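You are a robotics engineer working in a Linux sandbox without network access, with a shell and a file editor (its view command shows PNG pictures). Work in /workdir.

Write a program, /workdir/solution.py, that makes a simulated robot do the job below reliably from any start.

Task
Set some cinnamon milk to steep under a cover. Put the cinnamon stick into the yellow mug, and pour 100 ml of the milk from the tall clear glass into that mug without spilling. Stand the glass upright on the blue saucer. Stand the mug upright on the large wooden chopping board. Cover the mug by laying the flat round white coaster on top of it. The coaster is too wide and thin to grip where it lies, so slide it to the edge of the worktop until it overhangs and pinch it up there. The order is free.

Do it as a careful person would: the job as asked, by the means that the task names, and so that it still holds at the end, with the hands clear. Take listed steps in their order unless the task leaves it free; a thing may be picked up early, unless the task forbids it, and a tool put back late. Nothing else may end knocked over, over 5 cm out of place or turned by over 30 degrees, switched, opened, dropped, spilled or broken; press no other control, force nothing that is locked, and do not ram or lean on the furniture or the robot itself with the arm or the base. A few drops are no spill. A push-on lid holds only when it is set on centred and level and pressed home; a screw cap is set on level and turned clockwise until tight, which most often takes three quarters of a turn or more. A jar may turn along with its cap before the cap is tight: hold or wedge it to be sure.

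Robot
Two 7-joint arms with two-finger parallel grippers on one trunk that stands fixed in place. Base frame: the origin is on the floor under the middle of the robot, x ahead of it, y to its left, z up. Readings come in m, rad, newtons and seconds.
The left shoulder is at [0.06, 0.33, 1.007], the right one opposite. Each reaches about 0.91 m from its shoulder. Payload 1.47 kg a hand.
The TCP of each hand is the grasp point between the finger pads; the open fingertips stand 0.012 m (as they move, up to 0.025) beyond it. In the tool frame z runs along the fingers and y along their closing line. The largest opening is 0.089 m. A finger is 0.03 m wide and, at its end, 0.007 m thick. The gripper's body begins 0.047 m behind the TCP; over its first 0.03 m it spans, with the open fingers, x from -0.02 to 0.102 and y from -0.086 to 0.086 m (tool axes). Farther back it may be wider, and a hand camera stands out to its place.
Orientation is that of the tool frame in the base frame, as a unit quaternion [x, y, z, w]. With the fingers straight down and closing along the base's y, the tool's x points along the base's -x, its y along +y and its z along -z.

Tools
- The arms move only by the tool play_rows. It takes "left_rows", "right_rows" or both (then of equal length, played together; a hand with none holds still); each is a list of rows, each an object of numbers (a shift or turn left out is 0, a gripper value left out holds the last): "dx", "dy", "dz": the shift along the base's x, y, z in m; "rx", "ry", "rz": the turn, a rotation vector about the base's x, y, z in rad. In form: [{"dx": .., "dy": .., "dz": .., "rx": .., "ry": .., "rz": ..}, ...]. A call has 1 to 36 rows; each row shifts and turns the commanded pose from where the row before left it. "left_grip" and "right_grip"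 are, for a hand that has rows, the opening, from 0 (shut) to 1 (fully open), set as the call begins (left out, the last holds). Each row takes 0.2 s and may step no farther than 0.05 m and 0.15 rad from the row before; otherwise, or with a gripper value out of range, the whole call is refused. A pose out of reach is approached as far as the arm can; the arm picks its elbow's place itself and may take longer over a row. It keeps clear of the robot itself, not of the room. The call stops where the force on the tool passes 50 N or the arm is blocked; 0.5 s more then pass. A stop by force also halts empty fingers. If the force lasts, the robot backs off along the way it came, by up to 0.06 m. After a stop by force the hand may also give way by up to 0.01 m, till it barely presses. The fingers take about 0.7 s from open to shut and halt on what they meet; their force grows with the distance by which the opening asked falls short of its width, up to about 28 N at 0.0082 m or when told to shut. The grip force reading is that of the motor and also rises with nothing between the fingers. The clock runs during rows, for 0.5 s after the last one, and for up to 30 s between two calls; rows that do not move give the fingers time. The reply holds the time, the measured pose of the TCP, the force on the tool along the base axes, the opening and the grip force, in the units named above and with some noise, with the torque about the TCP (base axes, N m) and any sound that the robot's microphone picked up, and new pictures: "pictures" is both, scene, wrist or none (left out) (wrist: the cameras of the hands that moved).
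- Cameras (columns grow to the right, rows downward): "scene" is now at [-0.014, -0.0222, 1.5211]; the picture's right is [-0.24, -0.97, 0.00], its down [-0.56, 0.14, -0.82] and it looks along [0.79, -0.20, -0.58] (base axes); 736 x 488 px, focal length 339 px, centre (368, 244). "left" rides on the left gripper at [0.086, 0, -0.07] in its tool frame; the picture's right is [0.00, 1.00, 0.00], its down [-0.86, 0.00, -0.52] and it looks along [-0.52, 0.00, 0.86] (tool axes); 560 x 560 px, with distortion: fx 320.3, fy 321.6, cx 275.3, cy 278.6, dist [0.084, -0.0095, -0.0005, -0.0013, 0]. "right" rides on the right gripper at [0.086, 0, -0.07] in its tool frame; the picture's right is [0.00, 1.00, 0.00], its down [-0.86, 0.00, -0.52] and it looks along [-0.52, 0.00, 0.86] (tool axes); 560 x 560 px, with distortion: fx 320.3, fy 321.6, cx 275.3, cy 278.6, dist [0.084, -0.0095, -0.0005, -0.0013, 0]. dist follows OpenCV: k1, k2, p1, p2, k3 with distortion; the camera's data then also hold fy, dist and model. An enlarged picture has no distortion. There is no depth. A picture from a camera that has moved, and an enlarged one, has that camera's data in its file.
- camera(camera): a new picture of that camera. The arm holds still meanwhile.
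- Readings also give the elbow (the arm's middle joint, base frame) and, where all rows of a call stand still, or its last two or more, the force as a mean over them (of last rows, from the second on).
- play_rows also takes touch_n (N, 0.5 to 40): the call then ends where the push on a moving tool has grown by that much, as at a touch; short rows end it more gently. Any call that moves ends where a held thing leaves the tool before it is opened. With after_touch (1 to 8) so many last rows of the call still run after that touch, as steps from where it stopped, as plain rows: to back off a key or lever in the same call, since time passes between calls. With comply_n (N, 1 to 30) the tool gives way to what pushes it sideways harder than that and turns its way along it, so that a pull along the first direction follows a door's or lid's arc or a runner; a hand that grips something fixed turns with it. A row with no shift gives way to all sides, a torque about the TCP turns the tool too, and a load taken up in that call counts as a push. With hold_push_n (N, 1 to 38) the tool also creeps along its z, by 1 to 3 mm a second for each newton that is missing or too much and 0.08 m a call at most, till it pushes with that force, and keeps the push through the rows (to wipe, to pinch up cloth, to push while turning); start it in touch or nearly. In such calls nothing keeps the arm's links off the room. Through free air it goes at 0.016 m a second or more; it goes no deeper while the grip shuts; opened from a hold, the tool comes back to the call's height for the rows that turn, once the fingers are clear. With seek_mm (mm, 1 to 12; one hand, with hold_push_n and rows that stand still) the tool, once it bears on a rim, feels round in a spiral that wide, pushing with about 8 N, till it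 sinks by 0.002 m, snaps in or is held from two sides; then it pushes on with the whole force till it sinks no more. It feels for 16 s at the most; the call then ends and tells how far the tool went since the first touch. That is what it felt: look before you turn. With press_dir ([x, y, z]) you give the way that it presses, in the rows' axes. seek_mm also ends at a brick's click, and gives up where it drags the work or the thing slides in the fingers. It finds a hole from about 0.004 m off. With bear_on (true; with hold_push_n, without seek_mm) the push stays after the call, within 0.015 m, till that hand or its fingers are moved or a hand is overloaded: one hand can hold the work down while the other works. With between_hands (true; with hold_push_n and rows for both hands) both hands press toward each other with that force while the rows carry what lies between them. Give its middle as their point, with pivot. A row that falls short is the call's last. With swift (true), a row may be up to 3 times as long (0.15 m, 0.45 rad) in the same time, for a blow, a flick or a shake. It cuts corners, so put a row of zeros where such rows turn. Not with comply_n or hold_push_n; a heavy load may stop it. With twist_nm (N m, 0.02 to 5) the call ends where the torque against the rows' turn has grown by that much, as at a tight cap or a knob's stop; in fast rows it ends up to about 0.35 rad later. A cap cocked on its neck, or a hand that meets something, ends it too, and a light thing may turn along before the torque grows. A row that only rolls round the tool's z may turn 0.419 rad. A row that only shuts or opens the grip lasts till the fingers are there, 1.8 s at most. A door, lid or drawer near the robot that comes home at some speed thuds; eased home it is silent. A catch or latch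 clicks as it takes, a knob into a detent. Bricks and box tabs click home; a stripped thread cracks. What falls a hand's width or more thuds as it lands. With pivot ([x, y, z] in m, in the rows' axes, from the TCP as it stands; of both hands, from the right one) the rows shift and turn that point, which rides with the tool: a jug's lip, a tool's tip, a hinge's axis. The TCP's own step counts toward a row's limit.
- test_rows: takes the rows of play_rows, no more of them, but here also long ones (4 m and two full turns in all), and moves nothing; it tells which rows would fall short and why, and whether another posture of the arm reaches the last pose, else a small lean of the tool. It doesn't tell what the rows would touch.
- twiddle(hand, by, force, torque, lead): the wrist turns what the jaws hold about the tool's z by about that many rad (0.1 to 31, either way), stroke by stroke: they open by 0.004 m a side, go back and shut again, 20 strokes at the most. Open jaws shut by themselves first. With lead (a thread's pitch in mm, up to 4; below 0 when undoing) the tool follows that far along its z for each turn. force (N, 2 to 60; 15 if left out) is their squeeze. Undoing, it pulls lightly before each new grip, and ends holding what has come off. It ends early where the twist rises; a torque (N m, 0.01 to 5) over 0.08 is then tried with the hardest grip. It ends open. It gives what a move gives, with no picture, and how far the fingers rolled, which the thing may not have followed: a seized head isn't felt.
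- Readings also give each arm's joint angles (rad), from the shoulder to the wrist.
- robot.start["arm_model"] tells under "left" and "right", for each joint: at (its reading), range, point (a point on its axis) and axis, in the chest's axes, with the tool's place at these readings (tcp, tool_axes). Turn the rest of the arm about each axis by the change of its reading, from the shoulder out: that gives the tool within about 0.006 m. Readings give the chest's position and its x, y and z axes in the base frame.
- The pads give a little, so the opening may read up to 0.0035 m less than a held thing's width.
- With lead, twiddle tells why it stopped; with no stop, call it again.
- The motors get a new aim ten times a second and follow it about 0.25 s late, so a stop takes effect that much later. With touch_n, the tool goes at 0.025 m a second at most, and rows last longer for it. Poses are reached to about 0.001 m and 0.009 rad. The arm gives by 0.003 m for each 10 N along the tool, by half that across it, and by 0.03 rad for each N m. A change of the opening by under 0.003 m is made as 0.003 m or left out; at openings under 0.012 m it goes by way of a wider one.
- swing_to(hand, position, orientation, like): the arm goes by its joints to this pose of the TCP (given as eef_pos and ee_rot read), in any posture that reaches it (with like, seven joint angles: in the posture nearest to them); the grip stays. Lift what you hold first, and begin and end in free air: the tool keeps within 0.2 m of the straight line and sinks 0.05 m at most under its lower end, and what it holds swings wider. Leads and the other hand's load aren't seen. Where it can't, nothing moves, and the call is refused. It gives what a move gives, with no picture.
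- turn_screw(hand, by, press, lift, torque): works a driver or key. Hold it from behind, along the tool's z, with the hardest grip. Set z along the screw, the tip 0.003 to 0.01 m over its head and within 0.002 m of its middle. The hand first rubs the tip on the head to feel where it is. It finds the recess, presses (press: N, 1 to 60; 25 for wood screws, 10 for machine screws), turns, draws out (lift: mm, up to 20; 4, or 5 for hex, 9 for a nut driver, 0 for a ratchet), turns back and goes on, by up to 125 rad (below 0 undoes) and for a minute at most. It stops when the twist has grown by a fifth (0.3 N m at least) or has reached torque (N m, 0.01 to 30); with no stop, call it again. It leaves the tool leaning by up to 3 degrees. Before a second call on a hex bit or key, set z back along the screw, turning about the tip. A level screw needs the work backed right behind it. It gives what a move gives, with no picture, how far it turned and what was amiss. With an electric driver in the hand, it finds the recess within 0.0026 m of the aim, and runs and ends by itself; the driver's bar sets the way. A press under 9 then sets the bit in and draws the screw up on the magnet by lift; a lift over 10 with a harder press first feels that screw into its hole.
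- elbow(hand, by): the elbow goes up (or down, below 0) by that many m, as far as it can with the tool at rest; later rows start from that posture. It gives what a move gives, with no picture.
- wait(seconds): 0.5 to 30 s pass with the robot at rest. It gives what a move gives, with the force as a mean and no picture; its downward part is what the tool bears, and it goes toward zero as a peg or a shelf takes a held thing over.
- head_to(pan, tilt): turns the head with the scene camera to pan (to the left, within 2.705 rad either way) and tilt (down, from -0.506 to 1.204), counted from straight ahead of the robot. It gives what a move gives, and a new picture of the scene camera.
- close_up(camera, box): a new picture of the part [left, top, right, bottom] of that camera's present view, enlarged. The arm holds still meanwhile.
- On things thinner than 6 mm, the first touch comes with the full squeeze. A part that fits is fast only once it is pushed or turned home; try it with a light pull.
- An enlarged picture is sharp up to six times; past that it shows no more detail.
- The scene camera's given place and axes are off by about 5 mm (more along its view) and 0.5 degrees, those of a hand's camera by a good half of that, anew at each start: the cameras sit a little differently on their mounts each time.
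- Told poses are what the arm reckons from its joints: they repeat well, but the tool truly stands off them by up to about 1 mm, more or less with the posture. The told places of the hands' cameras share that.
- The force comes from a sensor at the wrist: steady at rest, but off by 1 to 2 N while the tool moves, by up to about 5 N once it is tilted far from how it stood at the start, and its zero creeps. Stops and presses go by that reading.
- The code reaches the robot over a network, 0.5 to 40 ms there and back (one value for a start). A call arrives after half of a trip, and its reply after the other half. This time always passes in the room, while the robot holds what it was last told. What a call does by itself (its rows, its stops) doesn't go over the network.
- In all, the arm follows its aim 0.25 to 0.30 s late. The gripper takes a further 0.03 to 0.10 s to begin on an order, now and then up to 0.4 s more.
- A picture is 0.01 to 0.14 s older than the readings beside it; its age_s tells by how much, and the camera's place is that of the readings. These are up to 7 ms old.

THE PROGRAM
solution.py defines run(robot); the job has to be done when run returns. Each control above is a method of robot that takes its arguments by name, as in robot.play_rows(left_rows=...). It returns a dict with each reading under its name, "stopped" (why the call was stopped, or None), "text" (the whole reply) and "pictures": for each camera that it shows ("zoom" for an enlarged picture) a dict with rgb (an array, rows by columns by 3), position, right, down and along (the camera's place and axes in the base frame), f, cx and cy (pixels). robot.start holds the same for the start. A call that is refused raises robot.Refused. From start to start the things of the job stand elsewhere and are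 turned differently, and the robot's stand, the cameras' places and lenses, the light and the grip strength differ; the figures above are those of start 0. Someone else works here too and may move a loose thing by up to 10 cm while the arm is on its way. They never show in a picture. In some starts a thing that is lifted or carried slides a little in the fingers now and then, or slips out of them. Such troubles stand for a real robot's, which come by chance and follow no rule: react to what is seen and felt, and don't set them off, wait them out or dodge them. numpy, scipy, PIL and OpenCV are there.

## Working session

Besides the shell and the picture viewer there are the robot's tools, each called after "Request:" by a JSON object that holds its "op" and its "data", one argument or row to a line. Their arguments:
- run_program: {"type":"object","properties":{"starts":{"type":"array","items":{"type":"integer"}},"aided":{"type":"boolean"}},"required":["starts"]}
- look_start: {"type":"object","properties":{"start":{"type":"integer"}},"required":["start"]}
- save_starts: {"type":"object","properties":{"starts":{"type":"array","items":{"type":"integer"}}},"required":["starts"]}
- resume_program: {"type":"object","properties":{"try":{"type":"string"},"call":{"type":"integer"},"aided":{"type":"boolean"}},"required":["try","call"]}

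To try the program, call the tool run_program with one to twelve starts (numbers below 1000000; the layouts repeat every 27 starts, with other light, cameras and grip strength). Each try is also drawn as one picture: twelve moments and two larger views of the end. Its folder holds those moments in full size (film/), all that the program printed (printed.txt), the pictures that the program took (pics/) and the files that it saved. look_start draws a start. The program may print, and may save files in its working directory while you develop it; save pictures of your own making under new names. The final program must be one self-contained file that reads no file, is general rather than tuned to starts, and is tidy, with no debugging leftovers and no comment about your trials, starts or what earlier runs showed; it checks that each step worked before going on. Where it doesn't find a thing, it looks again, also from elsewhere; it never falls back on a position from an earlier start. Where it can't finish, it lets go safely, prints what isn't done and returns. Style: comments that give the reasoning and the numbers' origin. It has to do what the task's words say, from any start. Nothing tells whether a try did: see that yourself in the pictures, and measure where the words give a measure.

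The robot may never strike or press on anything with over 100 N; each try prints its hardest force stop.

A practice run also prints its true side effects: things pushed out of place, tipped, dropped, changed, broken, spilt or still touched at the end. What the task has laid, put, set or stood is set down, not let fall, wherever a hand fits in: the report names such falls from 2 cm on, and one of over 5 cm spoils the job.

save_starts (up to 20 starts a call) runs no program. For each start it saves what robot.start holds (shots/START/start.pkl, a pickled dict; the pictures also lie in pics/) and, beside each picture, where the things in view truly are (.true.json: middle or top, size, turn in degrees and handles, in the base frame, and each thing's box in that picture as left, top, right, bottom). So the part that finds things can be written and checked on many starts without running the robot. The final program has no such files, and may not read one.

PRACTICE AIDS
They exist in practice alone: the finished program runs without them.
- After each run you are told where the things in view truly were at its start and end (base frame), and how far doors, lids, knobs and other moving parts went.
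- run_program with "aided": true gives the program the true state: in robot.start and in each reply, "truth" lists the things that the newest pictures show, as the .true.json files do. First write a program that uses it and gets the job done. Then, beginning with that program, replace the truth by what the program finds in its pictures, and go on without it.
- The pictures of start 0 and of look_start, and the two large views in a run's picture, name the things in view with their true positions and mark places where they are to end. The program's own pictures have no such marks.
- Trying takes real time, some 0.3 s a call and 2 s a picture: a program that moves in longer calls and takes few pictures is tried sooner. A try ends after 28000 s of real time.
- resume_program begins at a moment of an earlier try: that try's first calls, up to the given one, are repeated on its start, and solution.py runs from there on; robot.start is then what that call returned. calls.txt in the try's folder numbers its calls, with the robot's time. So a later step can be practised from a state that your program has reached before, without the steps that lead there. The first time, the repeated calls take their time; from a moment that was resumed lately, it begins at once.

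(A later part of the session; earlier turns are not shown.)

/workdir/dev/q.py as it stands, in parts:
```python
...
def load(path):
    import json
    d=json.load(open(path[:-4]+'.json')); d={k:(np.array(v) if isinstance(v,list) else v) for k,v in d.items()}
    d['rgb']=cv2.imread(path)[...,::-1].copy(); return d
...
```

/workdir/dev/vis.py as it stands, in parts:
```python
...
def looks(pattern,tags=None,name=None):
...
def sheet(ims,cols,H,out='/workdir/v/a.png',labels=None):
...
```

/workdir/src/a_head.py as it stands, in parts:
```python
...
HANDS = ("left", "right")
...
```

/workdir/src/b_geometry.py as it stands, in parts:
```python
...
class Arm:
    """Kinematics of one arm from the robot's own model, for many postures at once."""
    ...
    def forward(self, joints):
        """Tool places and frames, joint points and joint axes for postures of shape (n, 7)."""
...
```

```bash
cd /workdir; grep -v -E "^  sight" runs/021_start4/trace.txt | cut -c1-170 | head -150
```

```text
edge 0.0 0.4698 0.5173
PIC 1 scene survey t=10.4
PIC 2 zoom survey t=10.4
PIC 3 scene survey t=12.5
PIC 4 zoom survey t=12.5
PIC 5 scene survey t=14.6
PIC 6 zoom survey t=14.6
PIC 7 scene survey t=16.6
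PIC 8 zoom survey t=16.6
begin left 0.1035 [-0.1854 -0.2279  0.5816  1.9852 -0.7972  0.7976  1.2565] 1
PIC 9 left look_out/look_round/hand_views t=21.1
shift left [0.0007 0.0004 0.0043] 0.6171
begin right 0.0586 [-0.129   0.5337  1.0875  1.4584 -0.9043  0.5294  0.531 ] 1
PIC 10 right look_out/look_round/hand_views t=28.5
shift right [0.0007 0.0008 0.0048] 0.658
STEP mug_to_board 28.5
begin left 1.4246 [-0.3181  0.0389  0.7512  1.8908 -1.4576  0.7351  1.7103] 1
PIC 11 left mug_to_board/pick_vessel/reach/look_round/hand_views t=39.6
shift left [0.0007 0.0004 0.0039] 0.6961
PIC 12 left mug_to_board/pick_vessel/reach/find/look_at/hand_views t=43.8
shift left [0.0006 0.0002 0.0027] 0.6358
grip mug 0.0779 23.4
PIC 13 left mug_to_board/pick_vessel/regard/seat/hand_views t=52.2
  seat mug 1.0 [ 0.0002 -0.0001 -0.0014] -0.4919
PIC 14 left mug_to_board/pick_vessel/secure/regard/seat/hand_views t=53.5
  seat mug 1.0 [ 0.0001  0.     -0.    ] 0.0401
convey mug False 66.9 [-0.2, -0.2, -3.5] 23.9
PIC 15 left mug_to_board/deliver/convey/secure/regard/seat/hand_views t=66.9
  seat mug 1.0 [-0.  0.  0.] -0.0063
PIC 16 left mug_to_board/deliver/moved/look_at/hand_views t=66.9
stood mug [ 0.0006 -0.     -0.0013] [-0.1, -0.1, -2.5]
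PIC 17 left mug_to_board/deliver/stand/find/look_at/hand_views t=76.2
shift left [0.0007 0.0003 0.002 ] 0.7311
STEP pour_milk 78.5
begin left 2.2166 [-0.2606 -0.1619  0.0064  2.0945  1.4432  0.7425 -1.7319] 1
PIC 18 left pour_milk/pick_vessel/reach/look_round/hand_views t=88.5
PIC 19 left pour_milk/pick_vessel/reach/find/look_at/hand_views t=92.0
grip glass 0.0571 23.0
PIC 20 left pour_milk/pick_vessel/regard/seat/hand_views t=100.8
  seat glass 0.6026 [-0.001  -0.0002  0.0015] -0.3104
PIC 21 left pour_milk/pick_vessel/secure/regard/seat/hand_views t=102.2
  seat glass 0.6765 [ 0.0003 -0.     -0.0004] 0.173
convey glass False 116.1 [-0.6, -1.5, -4.2] 23.3
PIC 22 left pour_milk/convey/secure/regard/seat/hand_views t=116.1
  seat glass 0.715 [0.0001 0.     0.    ] 0.028
PIC 23 left pour_milk/moved/look_at/hand_views t=116.1
PIC 24 left pour_milk/pour/gauge/seat/hand_views t=118.8
  seat glass 0.6907 [ 0. -0.  0.] 0.0061
gauge 0.0 152.3469 0.8341
PIC 25 left pour_milk/pour/gauge/seat/hand_views t=122.6
  seat glass 0.8199 [ 0.0002  0.     -0.    ] 0.0901
gauge 15.0 150.8845 0.7918
PIC 26 left pour_milk/pour/gauge/seat/hand_views t=126.2
  seat glass 0.8209 [-0.0001  0.     -0.    ] 0.0
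gauge 30.0 150.1091 0.7197
PIC 27 left pour_milk/pour/gauge/seat/hand_views t=148.2
  seat glass 0.7314 [-0.0017  0.0005 -0.0001] 0.0
gauge 30.0 79.0283 0.4835
PIC 28 left pour_milk/pour/gauge/seat/hand_views t=152.0
  seat glass 0.7887 [-0.0017  0.0005 -0.0001] 0.0
gauge 15.0 86.1331 0.6245
PIC 29 left pour_milk/pour/gauge/seat/hand_views t=155.7
  seat glass 0.6762 [ 0.003   0.0005 -0.0001] 1.8956
gauge 0.0 76.7391 0.5324
poured 77.3634 71.8562 3.3795
PIC 30 left pour_milk/pour/gauge/seat/hand_views t=179.1
  seat glass 0.7067 [0.0057 0.0005 0.0001] 3.0828
gauge 30.0 38.0737 0.4532
PIC 31 left pour_milk/pour/gauge/seat/hand_views t=183.0
  seat glass 0.6991 [-0.0018  0.0005 -0.0001] 0.0
gauge 15.0 63.0642 0.4593
PIC 32 left pour_milk/pour/gauge/seat/hand_views t=186.6
  seat glass 0.6 [0.0034 0.0006 0.0004] 2.1274
gauge 0.0 51.5178 0.498
poured 81.243 99.3667 3.7795
PIC 33 left pour_milk/secure/regard/seat/hand_views t=187.8
  seat glass 0.6125 [0.0033 0.0006 0.0004] 2.0982
convey glass False 202.6 [-0.7, -1.1, -3.0] 22.5
PIC 34 left pour_milk/deliver/convey/secure/regard/seat/hand_views t=202.6
  seat glass 0.6191 [-0.0004 -0.     -0.0005] -0.1478
PIC 35 left pour_milk/deliver/moved/look_at/hand_views t=202.6
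stood glass [-0.0002 -0.0011  0.0023] [-0.5, -1.3, -0.4]
PIC 36 left pour_milk/deliver/stand/find/look_at/hand_views t=211.8
STEP stick_to_mug 214.1
begin left 1.6556 [-0.3213 -0.0954  0.1477  1.7334 -0.3836  1.2036  0.967 ] 1
PIC 37 left stick_to_mug/reach/look_round/hand_views t=221.8
PIC 38 left stick_to_mug/reach/find/look_at/hand_views t=224.3
stick touch [-0.0001  0.0003  0.0003] [0.2, 0.4, 0.5]
grip stick 0.0115 28.3
PIC 39 left stick_to_mug/moved/look_at/hand_views t=239.8
stick in False [ 0.      0.0001 -0.0003] [-0.4, -0.9, -0.5]
PIC 40 left stick_to_mug/look_round/hand_views t=249.5
STEP slide_coaster 251.4
PIC 41 scene survey t=260.8
PIC 42 zoom survey t=260.8
PIC 43 scene survey t=263.3
PIC 44 zoom survey t=263.3
PIC 45 scene survey t=265.8
PIC 46 zoom survey t=265.8
PIC 47 scene survey t=268.0
PIC 48 zoom survey t=268.0
begin left 0.0799 [-0.3439 -1.1578  0.1742  2.6828  0.4045  0.6736 -0.3002] 1
PIC 49 left look_out/look_round/hand_views t=273.8
begin left 0.0584 [-0.2792 -0.6792  0.6998  2.3043  0.9853  0.5465 -0.6976] 1
PIC 50 left look_out/look_round/hand_views t=278.5
STEP slide_coaster 278.5
begin left 1.2943 [ 0.2831 -0.1604 -0.0134  1.6586 -0.0021  1.6435  0.0021] 1
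PIC 51 left slide_coaster/reach/look_round/hand_views t=286.2
PIC 52 left slide_coaster/reach/find/look_at/hand_views t=288.8
  edge 0.4762 0.1556
press [ 0.     -0.0004 -0.0005] [-0.2, 0.1, 0.7]
drawn None [ 0.0025 -0.0005 -0.0004] [3.5, 0.2, 5.7]
begin left 0.0654 [ 1.2973 -1.4337 -0.3739  2.6249 -1.0706  1.2194  0.803 ] 1
PIC 53 left slide_coaster/look_out/look_round/hand_views t=305.5
STEP cover_mug 305.5
begin right 1.0577 [ 0.5988  0.0437  0.7276  2.0457 -1.8085  1.2207  0.5436] 1
PIC 54 right cover_mug/reach/look_round/hand_views t=318.0
PIC 55 right cover_mug/reach/find/look_at/hand_views t=321.2
grip coaster 0.0067 27.5
PIC 56 right cover_mug/moved/look_at/hand_views t=336.3
laid True [ 0.0002  0.0004 -0.0003] [0.1, 0.8, 0.2]
PIC 57 scene survey t=355.5
PIC 58 zoom survey t=355.5
PIC 59 scene survey t=358.1
PIC 60 zoom survey t=358.1
PIC 61 scene survey t=360.6
PIC 62 zoom survey t=360.6
PIC 63 scene survey t=362.7
PIC 64 zoom survey t=362.7
begin left 0.0801 [-0.3445 -1.1634  0.1732  2.6844  0.404   0.6778 -0.3001] 1
PIC 65 left look_out/look_round/hand_views t=367.9
begin left 0.0591 [-0.2804 -0.6781  0.7011  2.3032  0.9855  0.5461 -0.6977] 1
PIC 66 left look_out/look_round/hand_views t=372.1
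END 374.7 cpu 35.2155 {'saucer': [0.5698, 0.3729, 0.91], 'board': [0.7247, -0.0846, 0.91], 'mug': [0.6234, -0.0331, 0.928], 'glass': [0.5724, 0.3721, 0.915], 'coaster': [
```

View /workdir/runs/021_start4/film.png

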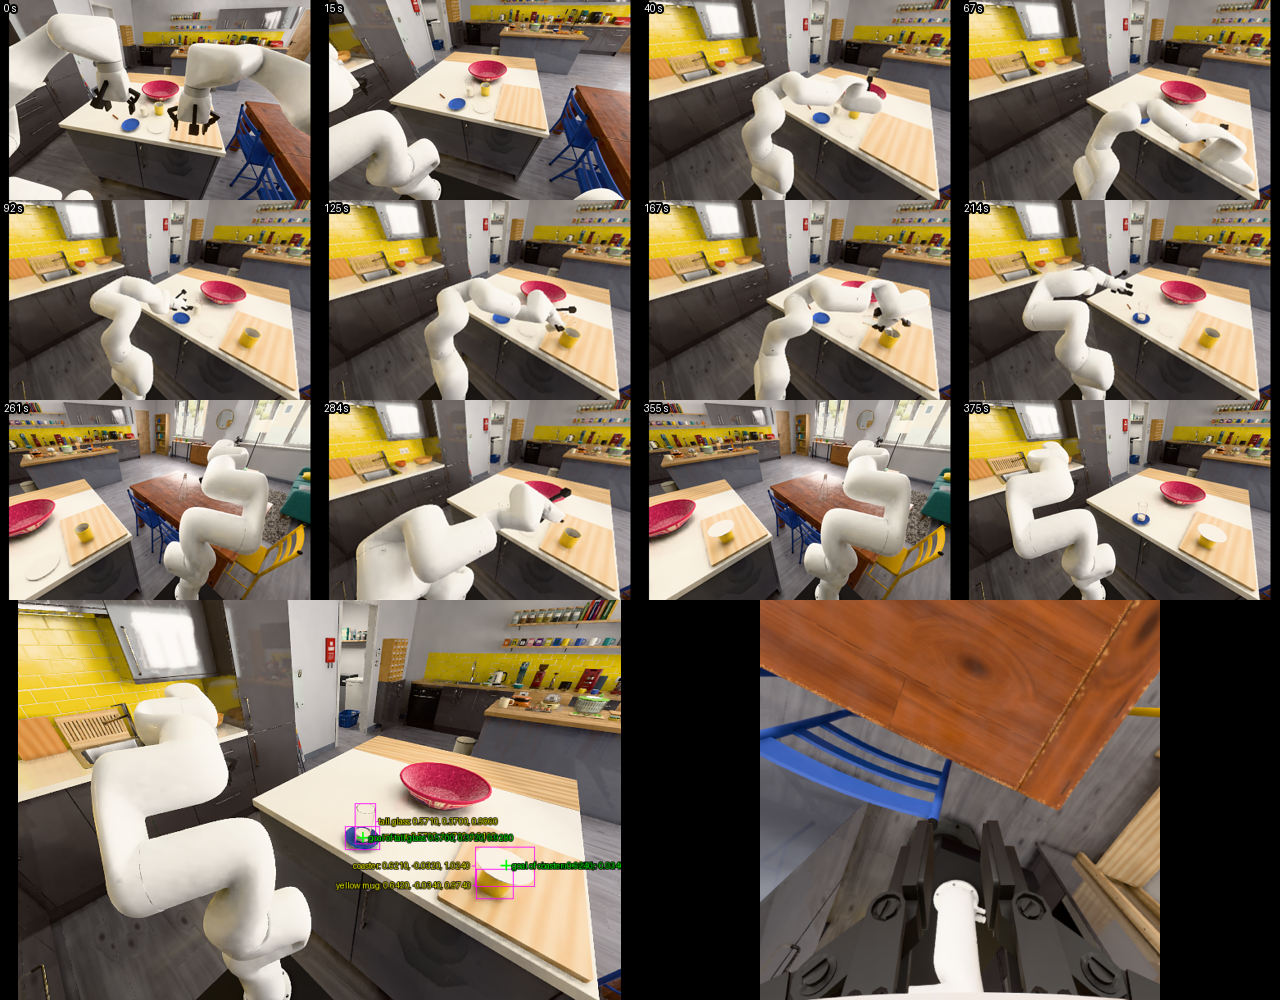

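```bash
cd /workdir/dev; export OMP_NUM_THREADS=1; python - <<'E'
from vis import *
rs=[r for r in looks('021_start4') if int(r['id'].split(':')[1]) in (24,26,27,29,30,32,19,36)]
sheet([r['pic']['rgb'] for r in rs],4,480,labels=[r['id'] for r in rs])
for r in rs: print(r['id'],[t for t in r['truth'] if 'glass' in t['name']])
E
cd ..;  grep -v -E "^  sight|survey" runs/021_start0/trace.txt | cut -c1-150 | head -120
```

```text
021_4:19 [{'name': 'tall glass', 'centre': [0.709, 0.318, 0.98], 'size': [0.064, 0.061, 0.14], 'yaw': -64.0, 'tilt': 0, 'foot_top_z': [0.91, 1.05]}]
021_4:24 [{'name': 'tall glass', 'centre': [0.611, 0.061, 1.023], 'size': [0.064, 0.061, 0.14], 'yaw': -85.0, 'tilt': 1, 'foot_top_z': [0.953, 1.094]}]
021_4:26 [{'name': 'tall glass', 'centre': [0.615, 0.037, 1.049], 'size': [0.064, 0.061, 0.14], 'yaw': -86.0, 'tilt': 30, 'foot_top_z': [0.971, 1.127]}]
021_4:27 [{'name': 'tall glass', 'centre': [0.615, 0.037, 1.048], 'size': [0.064, 0.061, 0.14], 'yaw': -86.0, 'tilt': 28, 'foot_top_z': [0.97, 1.126]}]
021_4:29 [{'name': 'tall glass', 'centre': [0.612, 0.06, 1.024], 'size': [0.064, 0.061, 0.14], 'yaw': -86.0, 'tilt': 2, 'foot_top_z': [0.953, 1.095]}]
021_4:30 [{'name': 'tall glass', 'centre': [0.616, 0.036, 1.048], 'size': [0.064, 0.061, 0.14], 'yaw': -86.0, 'tilt': 28, 'foot_top_z': [0.97, 1.126]}]
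021_4:32 [{'name': 'tall glass', 'centre': [0.611, 0.06, 1.024], 'size': [0.064, 0.061, 0.14], 'yaw': -86.0, 'tilt': 2, 'foot_top_z': [0.952, 1.095]}]
021_4:36 [{'name': 'tall glass', 'centre': [0.571, 0.37, 0.986], 'size': [0.064, 0.061, 0.14], 'yaw': -87.0, 'tilt': 0, 'foot_top_z': [0.916, 1.056]}]
edge 0.0 0.4748 0.6224
begin left 0.0894 [-0.3144  0.4578  0.8929  1.4025  0.3839  0.7136 -0.9529] 1
PIC 9 left look_out/look_round/hand_views t=22.3
shift left [-0.0006  0.      0.0006] 0.7303
begin right 0.1084 [-0.2503 -0.1157  0.1283  1.8995  0.9693  0.8944 -1.3389] 1
PIC 10 right look_out/look_round/hand_views t=29.1
shift right [-0.0017 -0.0004  0.0108] 0.7367
STEP mug_to_board 29.1
begin right 1.7212 [-0.6294  0.0975  0.1903  1.7984  1.3128  1.1098 -1.7687] 1
PIC 11 right mug_to_board/pick_vessel/reach/look_round/hand_views t=33.2
PIC 12 right mug_to_board/pick_vessel/reach/find/look_at/hand_views t=36.7
grip mug 0.0784 25.1
PIC 13 right mug_to_board/pick_vessel/regard/seat/hand_views t=45.2
  seat mug 1.0 [ 0.0047  0.     -0.0023] -0.1609
PIC 14 right mug_to_board/pick_vessel/secure/regard/seat/hand_views t=46.6
  seat mug 1.0 [0.0001 0.     0.    ] 0.042
convey mug False 56.8 [-0.3, 0.4, -2.1] 25.0
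PIC 15 right mug_to_board/deliver/convey/secure/regard/seat/hand_views t=56.8
  seat mug 1.0 [-0.0001 -0.     -0.0001] -0.0894
PIC 16 right mug_to_board/deliver/moved/look_at/hand_views t=56.8
PIC 17 scene mug_to_board/deliver/moved/look_at t=59.0
PIC 18 zoom mug_to_board/deliver/moved/look_at t=59.0
stood mug [ 0.0006  0.0003 -0.0017] [-0.1, 0.5, 0.7]
PIC 19 right mug_to_board/deliver/stand/find/look_at/hand_views t=68.3
STEP pour_milk 70.9
begin right 2.6616 [ 0.1928  0.2791  0.2285  1.6014  1.3251  0.6085 -1.6023] 1
PIC 20 right pour_milk/pick_vessel/reach/look_round/hand_views t=79.0
PIC 21 right pour_milk/pick_vessel/reach/find/look_at/hand_views t=82.2
grip glass 0.0584 27.9
PIC 22 right pour_milk/pick_vessel/regard/seat/hand_views t=91.0
  seat glass 0.5875 [ 0.002   0.0007 -0.0011] -0.0375
PIC 23 right pour_milk/pick_vessel/secure/regard/seat/hand_views t=92.4
  seat glass 0.6625 [0.0001 0.     0.    ] 0.043
convey glass False 122.5 [-0.2, 0.4, -3.0] 28.1
PIC 24 right pour_milk/convey/secure/regard/seat/hand_views t=122.5
  seat glass 0.6454 [-0.0003 -0.0001 -0.0002] -0.1028
PIC 25 right pour_milk/moved/look_at/hand_views t=122.5
TROUBLE the right arm has no clear way on from where it is 122.5
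PIC 26 right put_down/regard/seat/hand_views t=122.5
  seat glass 0.6125 [ 0.0001 -0.      0.    ] 0.0211
PIC 27 right put_down/regard/seat/hand_views t=122.5
  seat glass 0.625 [ 0. -0. -0.] 0.0165
PIC 28 right put_down/regard/seat/hand_views t=122.5
  seat glass 0.625 [-0.  0.  0.] -0.0176
begin left 0.0709 [-0.2032 -1.1606  0.3502  2.6253  0.7883  0.7849 -0.5801] 1
PIC 37 left look_out/look_round/hand_views t=149.3
begin right 0.0634 [-1.4879 -0.8649  0.8391  2.2634  1.2577  0.7801 -0.8391] 1
PIC 38 right look_out/look_round/hand_views t=156.7
begin right 0.1018 [-0.2061  0.3568  0.6249  1.427   0.6065  0.7601 -1.0727] 1
PIC 39 right look_out/look_round/hand_views t=161.8
begin left 0.0625 [-0.296  -1.0248  0.429   2.5576  0.8628  0.7067 -0.6242] 1
PIC 40 left look_out/look_round/hand_views t=169.2
begin right 0.0857 [-0.2377  0.5653  0.8433  1.2503  0.2741  0.7406 -0.882 ] 1
PIC 41 right look_out/look_round/hand_views t=176.4
begin right 0.089 [ 1.3635 -1.2203 -0.5627  2.5129 -1.2029  1.048   0.8358] 1
PIC 42 right look_out/look_round/hand_views t=181.8
begin right 0.0505 [ 1.6495 -0.6478 -1.1361  2.0206 -1.2135  0.6395  0.7951] 1
PIC 43 right look_out/look_round/hand_views t=185.4
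begin right 0.0626 [ 1.0333  0.4698 -0.0844  1.2834  0.0755  0.4305 -0.044 ] 1
PIC 44 right look_out/look_round/hand_views t=189.5
begin left 0.0664 [-1.5457 -0.6987  1.0878  2.0556  1.2513  0.6806 -0.8154] 1
PIC 45 left look_out/look_round/hand_views t=199.9
begin right 0.0736 [-0.4794 -1.005   0.198   2.6315  0.4159  0.5675 -0.3046] 1
PIC 46 right look_out/look_round/hand_views t=206.5
begin right 0.0576 [-1.5457 -0.699   1.0878  2.0555  1.2511  0.6807 -0.815 ] 2
PIC 47 right look_out/look_round/hand_views t=214.1
begin left 0.0636 [-1.7369 -0.9446  0.7788  2.3219  1.2667  0.8407 -0.8471] 1
PIC 48 left look_out/look_round/hand_views t=221.2
begin left 0.0975 [-0.8379  0.2384  0.105   1.4991  0.865   0.8449 -1.2103] 1
PIC 49 left look_out/look_round/hand_views t=225.1
begin right 0.0638 [-1.7369 -0.9447  0.7788  2.3218  1.2665  0.8408 -0.8466] 1
PIC 50 right look_out/look_round/hand_views t=231.3
begin right 0.0976 [-0.8378  0.2383  0.1051  1.4993  0.865   0.8449 -1.2102] 1
PIC 51 right look_out/look_round/hand_views t=235.5
STEP stick_to_mug 235.5
begin right 1.0989 [-1.0209  1.0243  1.8417  1.6942 -1.1022  0.9036  0.1534] 2
PIC 52 right stick_to_mug/reach/look_round/hand_views t=243.7
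PIC 53 right stick_to_mug/reach/find/look_at/hand_views t=246.3
stick touch [ 0.0001 -0.      0.0001] [0.0, -0.1, 1.4]
grip stick 0.0116 27.7
PIC 54 right stick_to_mug/moved/look_at/hand_views t=262.6
stick in True [ 0.0004 -0.0008  0.0118] [0.9, -0.7, 0.4]
PIC 55 right stick_to_mug/look_round/hand_views t=272.3
TROUBLE the right arm was stopped: stopped (right hand): the force on the tool passed its limit at 50 N (the readings are from after the stop); the co
begin left 0.0728 [-0.2042 -1.1701  0.345   2.6294  0.7831  0.7909 -0.5771] 1
PIC 64 left look_out/look_round/hand_views t=295.9
begin right 0.0909 [-0.9827 -0.5255  0.8333  2.1358 -0.3895  0.6655  1.0006] 1
PIC 65 right look_out/look_round/hand_views t=303.7
STEP pour_milk 303.7
begin right 2.7356 [-0.778  -0.4981  0.072   2.3909  1.4132  0.8875 -1.7104] 1
PIC 66 right pour_milk/pick_vessel/reach/look_round/hand_views t=311.8
PIC 67 right pour_milk/pick_vessel/reach/find/look_at/hand_views t=314.8
grip glass 0.0564 27.2
PIC 68 right pour_milk/pick_vessel/regard/seat/hand_views t=323.7
  seat glass 0.726 [ 0.0041  0.0006 -0.0005] -0.1229
PIC 69 right pour_milk/pick_vessel/secure/regard/seat/hand_views t=325.0
  seat glass 0.6691 [0.     0.     0.0001] 0.0112
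convey glass False 332.7 [-0.3, -0.2, -3.1] 27.9
PIC 70 right pour_milk/convey/secure/regard/seat/hand_views t=332.7
  seat glass 0.8193 [-0.     -0.     -0.0001] -0.0108
PIC 71 right pour_milk/moved/look_at/hand_views t=332.7
TROUBLE the right arm has no clear way on from where it is 332.7
PIC 72 right put_down/regard/seat/hand_views t=332.7
  seat glass 0.8479 [-0. -0.  0.] -0.0074
PIC 73 right put_down/regard/seat/hand_views t=332.7
  seat glass 0.83 [0. 0. 0.] 0.0146
PIC 74 right put_down/regard/seat/hand_views t=332.7
  seat glass 0.8054 [ 0.  0. -0.] 0.0135
begin left 0.0707 [-0.2097 -1.1608  0.3501  2.6254  0.7882  0.785  -0.58  ] 1
PIC 83 left look_out/look_round/hand_views t=361.9
begin right 0.0629 [-1.4884 -0.8645  0.8394  2.2631  1.2577  0.7797 -0.839 ] 1
PIC 84 right look_out/look_round/hand_views t=368.6
STEP pour_milk 368.6
begin right 2.5391 [-0.9262 -0.3846  0.1225  2.297   1.449   0.8534 -1.73  ] 1
PIC 85 right pour_milk/pick_vessel/reach/look_round/hand_views t=373.8
PIC 86 right pour_milk/pick_vessel/reach/find/look_at/hand_views t=376.9
grip glass 0.0573 23.6
PIC 87 right pour_milk/pick_vessel/regard/seat/hand_views t=385.8
  seat glass 0.6987 [ 0.005   0.0006 -0.0009] 0.3565
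PIC 88 right pour_milk/pick_vessel/secure/regard/seat/hand_views t=387.2
```

View /workdir/v/a.png

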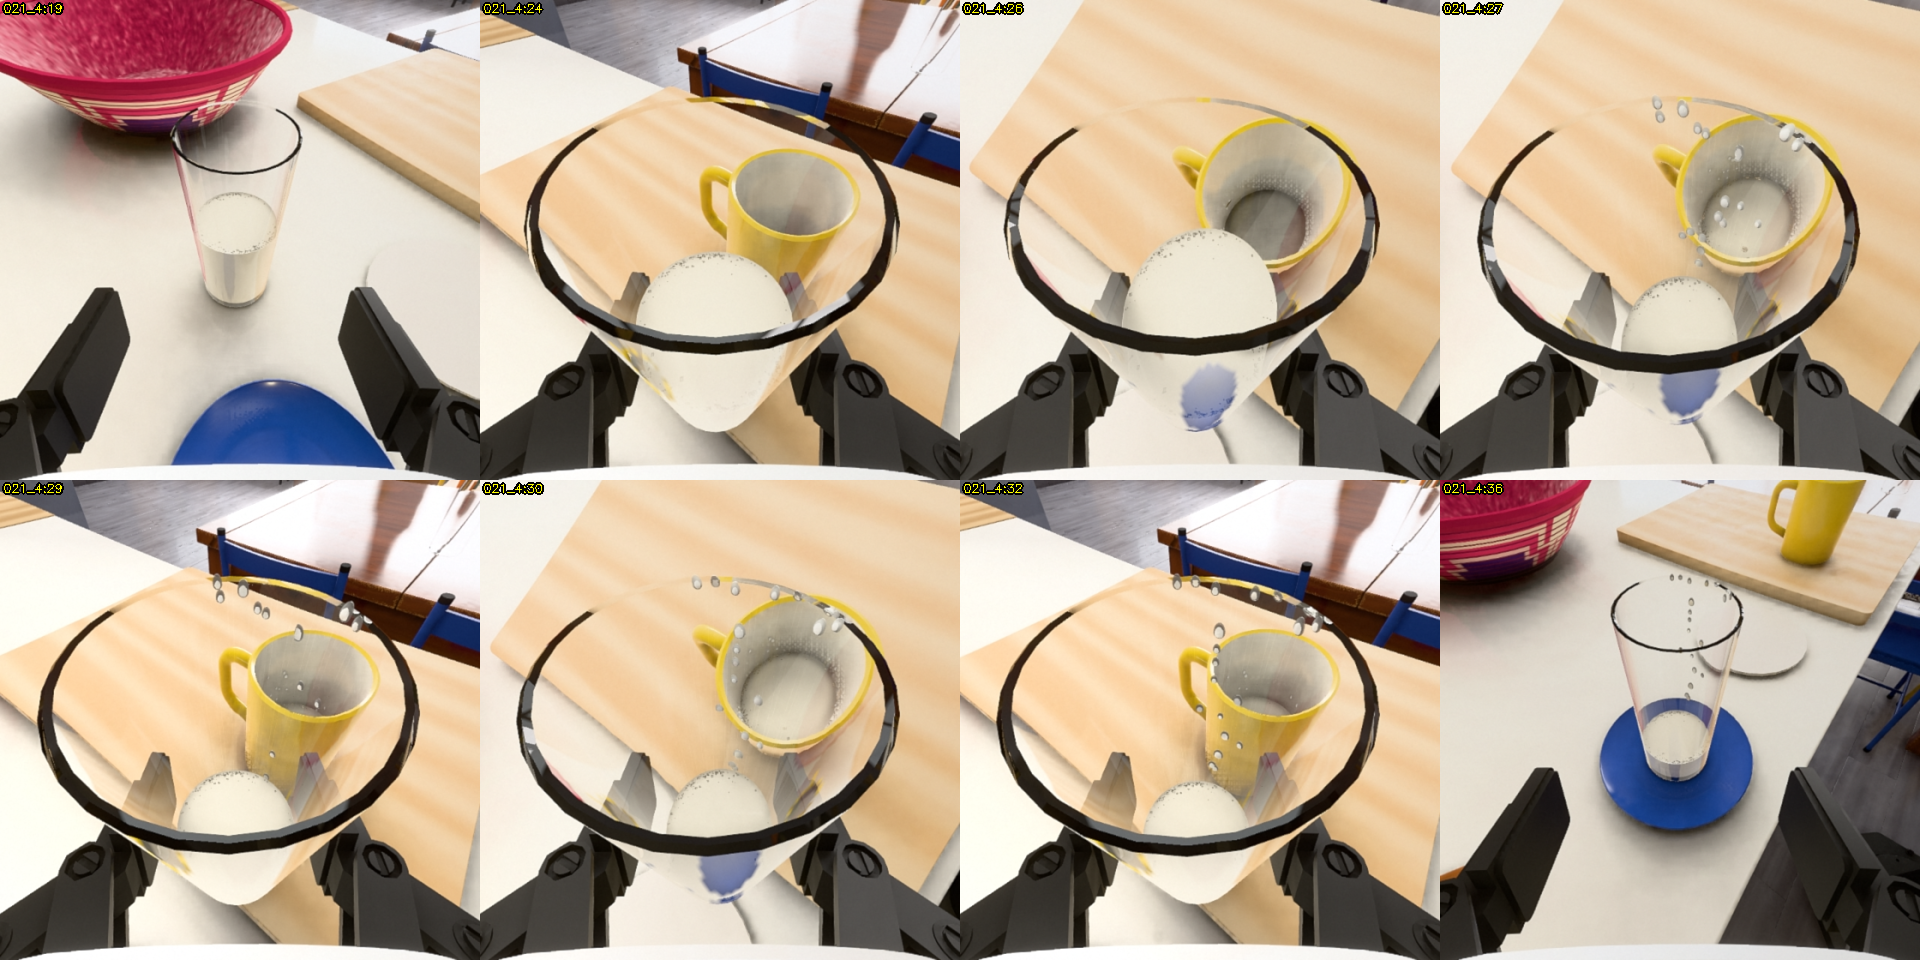

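```bash
cd /workdir; awk '/^PIC 19 /,/^PIC 26 /' runs/021_start0/trace.txt | cut -c1-150; awk '/^PIC 29 /,/^PIC 40 /' runs/021_start0/trace.txt | grep -E "glass|PIC" | cut -c1-150; cd dev; python - <<'E'
from vis import *
rs=[r for r in looks('021_start0') if int(r['id'].split(':')[1]) in (16,18,25,30,32,38,39,54,55,57,59,71)]
sheet([r['pic']['rgb'] for r in rs],5,300,labels=[r['id'] for r in rs])
for r in rs: print(r['id'],{n:t.foot.round(3).tolist() for n,t in r['T'].items() if n in('glass','mug')})
E
```

```text
PIC 19 right mug_to_board/deliver/stand/find/look_at/hand_views t=68.3
  sight board 0.8323 0.0028 [ 0.7145 -0.5798  0.    ] 0.91
  sight stick 0.9094 0.012 [ 0.7218 -0.1395  0.    ] 0.91
  sight mug 0.7104 0.0031 [ 0.6759 -0.5407  0.    ] 0.928
STEP pour_milk 70.9
begin right 2.6616 [ 0.1928  0.2791  0.2285  1.6014  1.3251  0.6085 -1.6023] 1
PIC 20 right pour_milk/pick_vessel/reach/look_round/hand_views t=79.0
  sight glass 0.852 0.0033 [0.7777 0.1148 0.    ] 0.91
PIC 21 right pour_milk/pick_vessel/reach/find/look_at/hand_views t=82.2
  sight glass 0.7612 0.0037 [0.7765 0.1132 0.    ] 0.91
grip glass 0.0584 27.9
PIC 22 right pour_milk/pick_vessel/regard/seat/hand_views t=91.0
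  seat glass 0.5875 [ 0.002   0.0007 -0.0011] -0.0375
PIC 23 right pour_milk/pick_vessel/secure/regard/seat/hand_views t=92.4
  seat glass 0.6625 [0.0001 0.     0.    ] 0.043
convey glass False 122.5 [-0.2, 0.4, -3.0] 28.1
PIC 24 right pour_milk/convey/secure/regard/seat/hand_views t=122.5
  seat glass 0.6454 [-0.0003 -0.0001 -0.0002] -0.1028
PIC 25 right pour_milk/moved/look_at/hand_views t=122.5
  sight mug 0.4704 0.0018 [ 0.5899 -0.4933  0.    ] 0.928
TROUBLE the right arm has no clear way on from where it is 122.5
PIC 26 right put_down/regard/seat/hand_views t=122.5
PIC 29 scene survey t=138.6
PIC 30 zoom survey t=138.6
  sight glass 0.408 0.0302 [ 0.6248 -0.5227  0.    ] 0.91
PIC 31 scene survey t=140.7
PIC 32 zoom survey t=140.7
  sight glass 0.3148 0.0265 [ 0.5444 -0.4595  0.    ] 0.91
PIC 33 scene survey t=142.9
PIC 34 zoom survey t=142.9
  sight glass 0.212 0.0341 [0.7879 0.3741 0.    ] 0.91
PIC 35 scene survey t=145.0
PIC 36 zoom survey t=145.0
  sight glass 0.186 0.0228 [0.5021 0.3802 0.    ] 0.91
PIC 37 left look_out/look_round/hand_views t=149.3
  sight glass 0.4577 0.003 [0.5072 0.1719 0.    ] 0.91
PIC 38 right look_out/look_round/hand_views t=156.7
  sight glass 0.4055 0.0025 [ 0.5916 -0.4985  0.    ] 0.91
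PIC 39 right look_out/look_round/hand_views t=161.8
  sight glass 0.2492 0.003 [0.609 0.073 0.   ] 0.91
PIC 40 left look_out/look_round/hand_views t=169.2
021_0:16 {'mug': [0.679, -0.538, 0.947], 'glass': [0.78, 0.113, 0.91]}
021_0:18 {'mug': [0.679, -0.538, 0.948], 'glass': [0.78, 0.113, 0.91]}
021_0:25 {'mug': [0.679, -0.539, 0.928], 'glass': [0.586, -0.499, 0.956]}
021_0:30 {'mug': [0.679, -0.539, 0.928], 'glass': [0.586, -0.5, 0.928]}
021_0:32 {'mug': [0.679, -0.539, 0.928], 'glass': [0.586, -0.5, 0.928]}
021_0:38 {'mug': [0.679, -0.539, 0.928], 'glass': [0.586, -0.5, 0.928]}
021_0:39 {}
021_0:54 {'mug': [0.679, -0.539, 0.928], 'glass': [0.586, -0.5, 0.928]}
021_0:55 {'mug': [0.679, -0.539, 0.928], 'glass': [0.586, -0.5, 0.928]}
021_0:57 {'mug': [0.679, -0.539, 0.928], 'glass': [0.586, -0.5, 0.928]}
021_0:59 {'mug': [0.679, -0.539, 0.928], 'glass': [0.586, -0.5, 0.928]}
021_0:71 {'glass': [0.59, -0.583, 0.956]}
```

View /workdir/v/a.png

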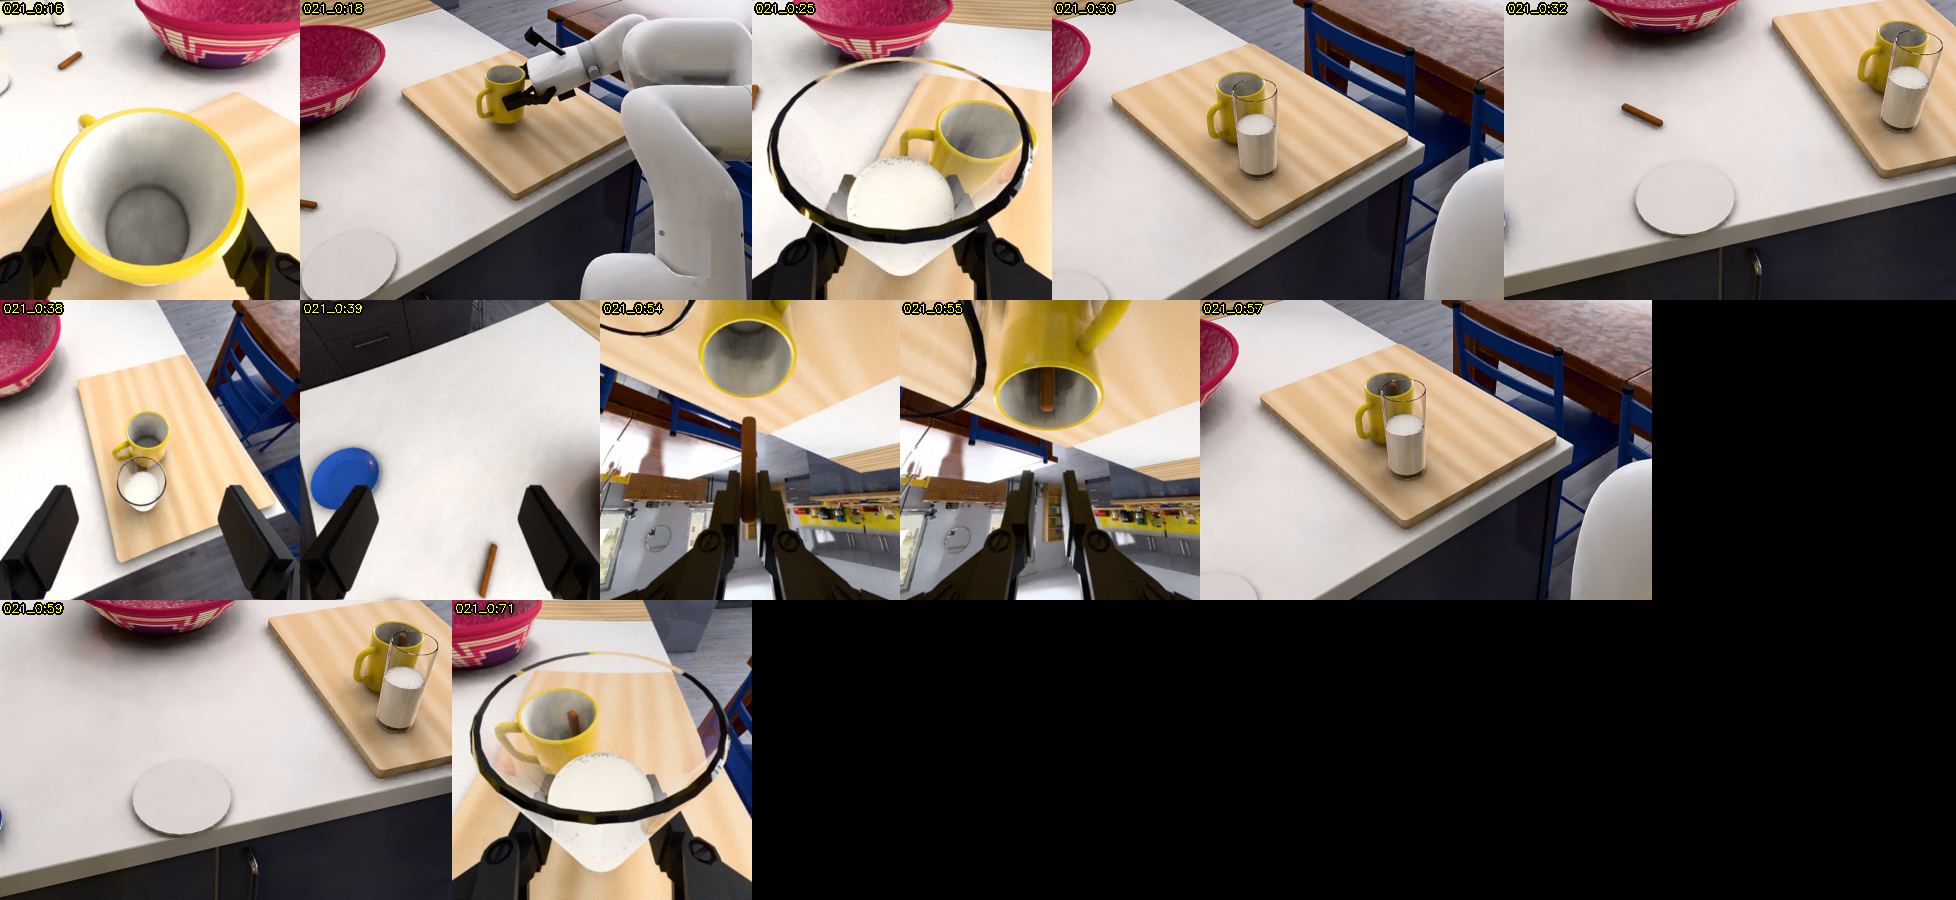

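```bash
cd /workdir; awk '$0 ~ /27[0-9]\.[0-9]/' runs/021_start0/calls.txt | cut -c1-260 | head -20; head -3 runs/021_start0/calls.txt | cut -c1-200; cd dev; python - <<'E'
from vis import *
st=pickle.load(open('/workdir/shots/0/start.pkl','rb'));arms={h:Arm(st,h) for h in HANDS}
for r in looks('021_start0'):
    if int(r['id'].split(':')[1]) in (54,55):
        q=r['joints']['right']; p,R,pts,ax=arms['right'].forward(q[None]); print(q,p,R[0],pts[0],sep='\n'); print(r['poses']['left'][0])
E
```

```text
150 270.5 s play_rows
151 272.3 s play_rows
152 272.4 s camera
153 274.1 s play_rows
154 275.4 s swing_to
155 277.1 s play_rows
156 279.5 s play_rows
1 3.1 s swing_to
2 5.2 s swing_to
3 7.5 s swing_to
[-1.241  0.873  1.751  1.496 -1.494  1.513 -1.943]
[[ 0.674  -0.5338  1.1379]]
[[-0.5172  0.7506  0.4113]
 [ 0.5945  0.6607 -0.4583]
 [-0.6157  0.0075 -0.7879]]
[[ 0.0599 -0.33    1.0071]
 [ 0.0599 -0.33    1.0071]
 [ 0.1326 -0.5424  1.1954]
 [ 0.1795 -0.52    1.2026]
 [ 0.505  -0.451   1.3148]
 [ 0.505  -0.451   1.3148]
 [ 0.6124 -0.4652  1.2559]]
[0.2314 0.7152 1.1764]
[-1.267  0.906  1.717  1.581 -1.529  1.466 -1.892]
[[ 0.676  -0.5355  1.099 ]]
[[-0.5217  0.7508  0.4051]
 [ 0.5906  0.6605 -0.4637]
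 [-0.6157 -0.0027 -0.788 ]]
[[ 0.0599 -0.33    1.0071]
 [ 0.0599 -0.33    1.0071]
 [ 0.1289 -0.55    1.1879]
 [ 0.177  -0.53    1.1939]
 [ 0.5093 -0.4546  1.2789]
 [ 0.5093 -0.4546  1.2789]
 [ 0.6153 -0.4661  1.217 ]]
[0.2316 0.7151 1.1764]
```

```bash
cd /workdir; cp solution.py dev/solution_021.py; cat > solution.py <<'E'
def run(robot):
    print(robot.start["text"][:900])
    r=robot.head_to(pan=-0.8,tilt=0.6)
E
ls runs/021_start0/film; awk '/^PIC 55 /,/^PIC 57 /' runs/021_start0/trace.txt | cut -c1-200
```

```text
00_0s.png
01_65s.png
02_141s.png
03_289s.png
04_391s.png
05_447s.png
06_508s.png
07_575s.png
08_640s.png
09_778s.png
10_859s.png
11_881s.png
PIC 55 right stick_to_mug/look_round/hand_views t=272.3
  sight board 0.9438 0.0037 [ 0.7293 -0.5999  0.    ] 0.91
  sight mug 0.87 0.0031 [ 0.6798 -0.5404  0.    ] 0.928
TROUBLE the right arm was stopped: stopped (right hand): the force on the tool passed its limit at 50 N (the readings are from after the stop); the commanded pose is now the measured one 275.4
PIC 56 scene survey t=285.2
PIC 57 zoom survey t=285.2
```

Request:
{"op": "resume_program", "data": {
  "try": "021_start0",
  "call": 154
}}

```text
start 0: the program ran to its end; ended at 279 s after 1 calls; force stops 0; side effects: tall glass tipped; spilled 157 ml or g; something was spilt; picture: runs/022_start0/film.png
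truly, at the start (base frame, m): cinnamon stick middle [0.726, -0.132, 0.915], turned 39.0 degrees; yellow mug middle [0.73, -0.339, 0.956], turned 99.0 degrees; tall glass middle [0.78, 0.113, 0.98], turned 17.0 degrees; saucer middle [0.555, 0.144, 0.919], turned -108.0 degrees; large chopping board top [0.715, -0.585, 0.928], turned 0.0 degrees; coaster middle [0.536, -0.153, 0.913], turned 73.0 degrees
truly, at the end (base frame, m): cinnamon stick middle [0.694, -0.557, 0.974], turned 132.0 degrees; yellow mug middle [0.676, -0.522, 0.974], turned 101.0 degrees; tall glass middle [0.549, -0.56, 0.957], turned -35.0 degrees; saucer middle [0.555, 0.144, 0.919], turned -108.0 degrees; coaster middle [0.536, -0.153, 0.913], turned 73.0 degrees; large chopping board middle [0.715, -0.585, 0.919], turned 0.0 degrees
truly, parts that move: island top drawer slides from 0 (shut) to 430 (open) mm: 0 at the start, 0 to 0 on the way, 0 at the end
time_s: 276.8
left_eef_pos: [0.2315, 0.7151, 1.1763]
left_ee_rot: [0.835, 0.542, 0.082, -0.052]
left_force: [-0.3, 0.2, 0.2]
left_ft_torque: [-0.03, -0.05, -0.01]
left_gripper_width: 0.0888
left_finger_force: 0.1
left_joint angles: [-1.124, -0.304, -0.023, 1.805, -0.007, 1.443, 0.005]
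left_elbow: [0.0429, 0.2968, 1.3022]
right_eef_pos: [0.4499, -0.6495, 1.0157]
right_ee_rot: [0.896, 0.36, -0.231, 0.122]
right_force: [0.2, -0.2, 0.1]
right_ft_torque: [0.03, 0.04, -0.03]
right_gripper_width: 0.0183
right_finger_force: 0.0
right_joint angles: [-1.26, 0.248, 0.904, 1.742, -0.689, 1.485, -0.967]
right_elbow: [0.131, -0.416, 1.2831]
chest position: [-0.0001, -0.0, 1.0071]
chest axes: [[1.0, -0.0001, 0.0], [0.0001, 1.0, 0.0], [0.0, 0.0, 1.0]]
head pan, tilt: [0.714, 0.579]
```

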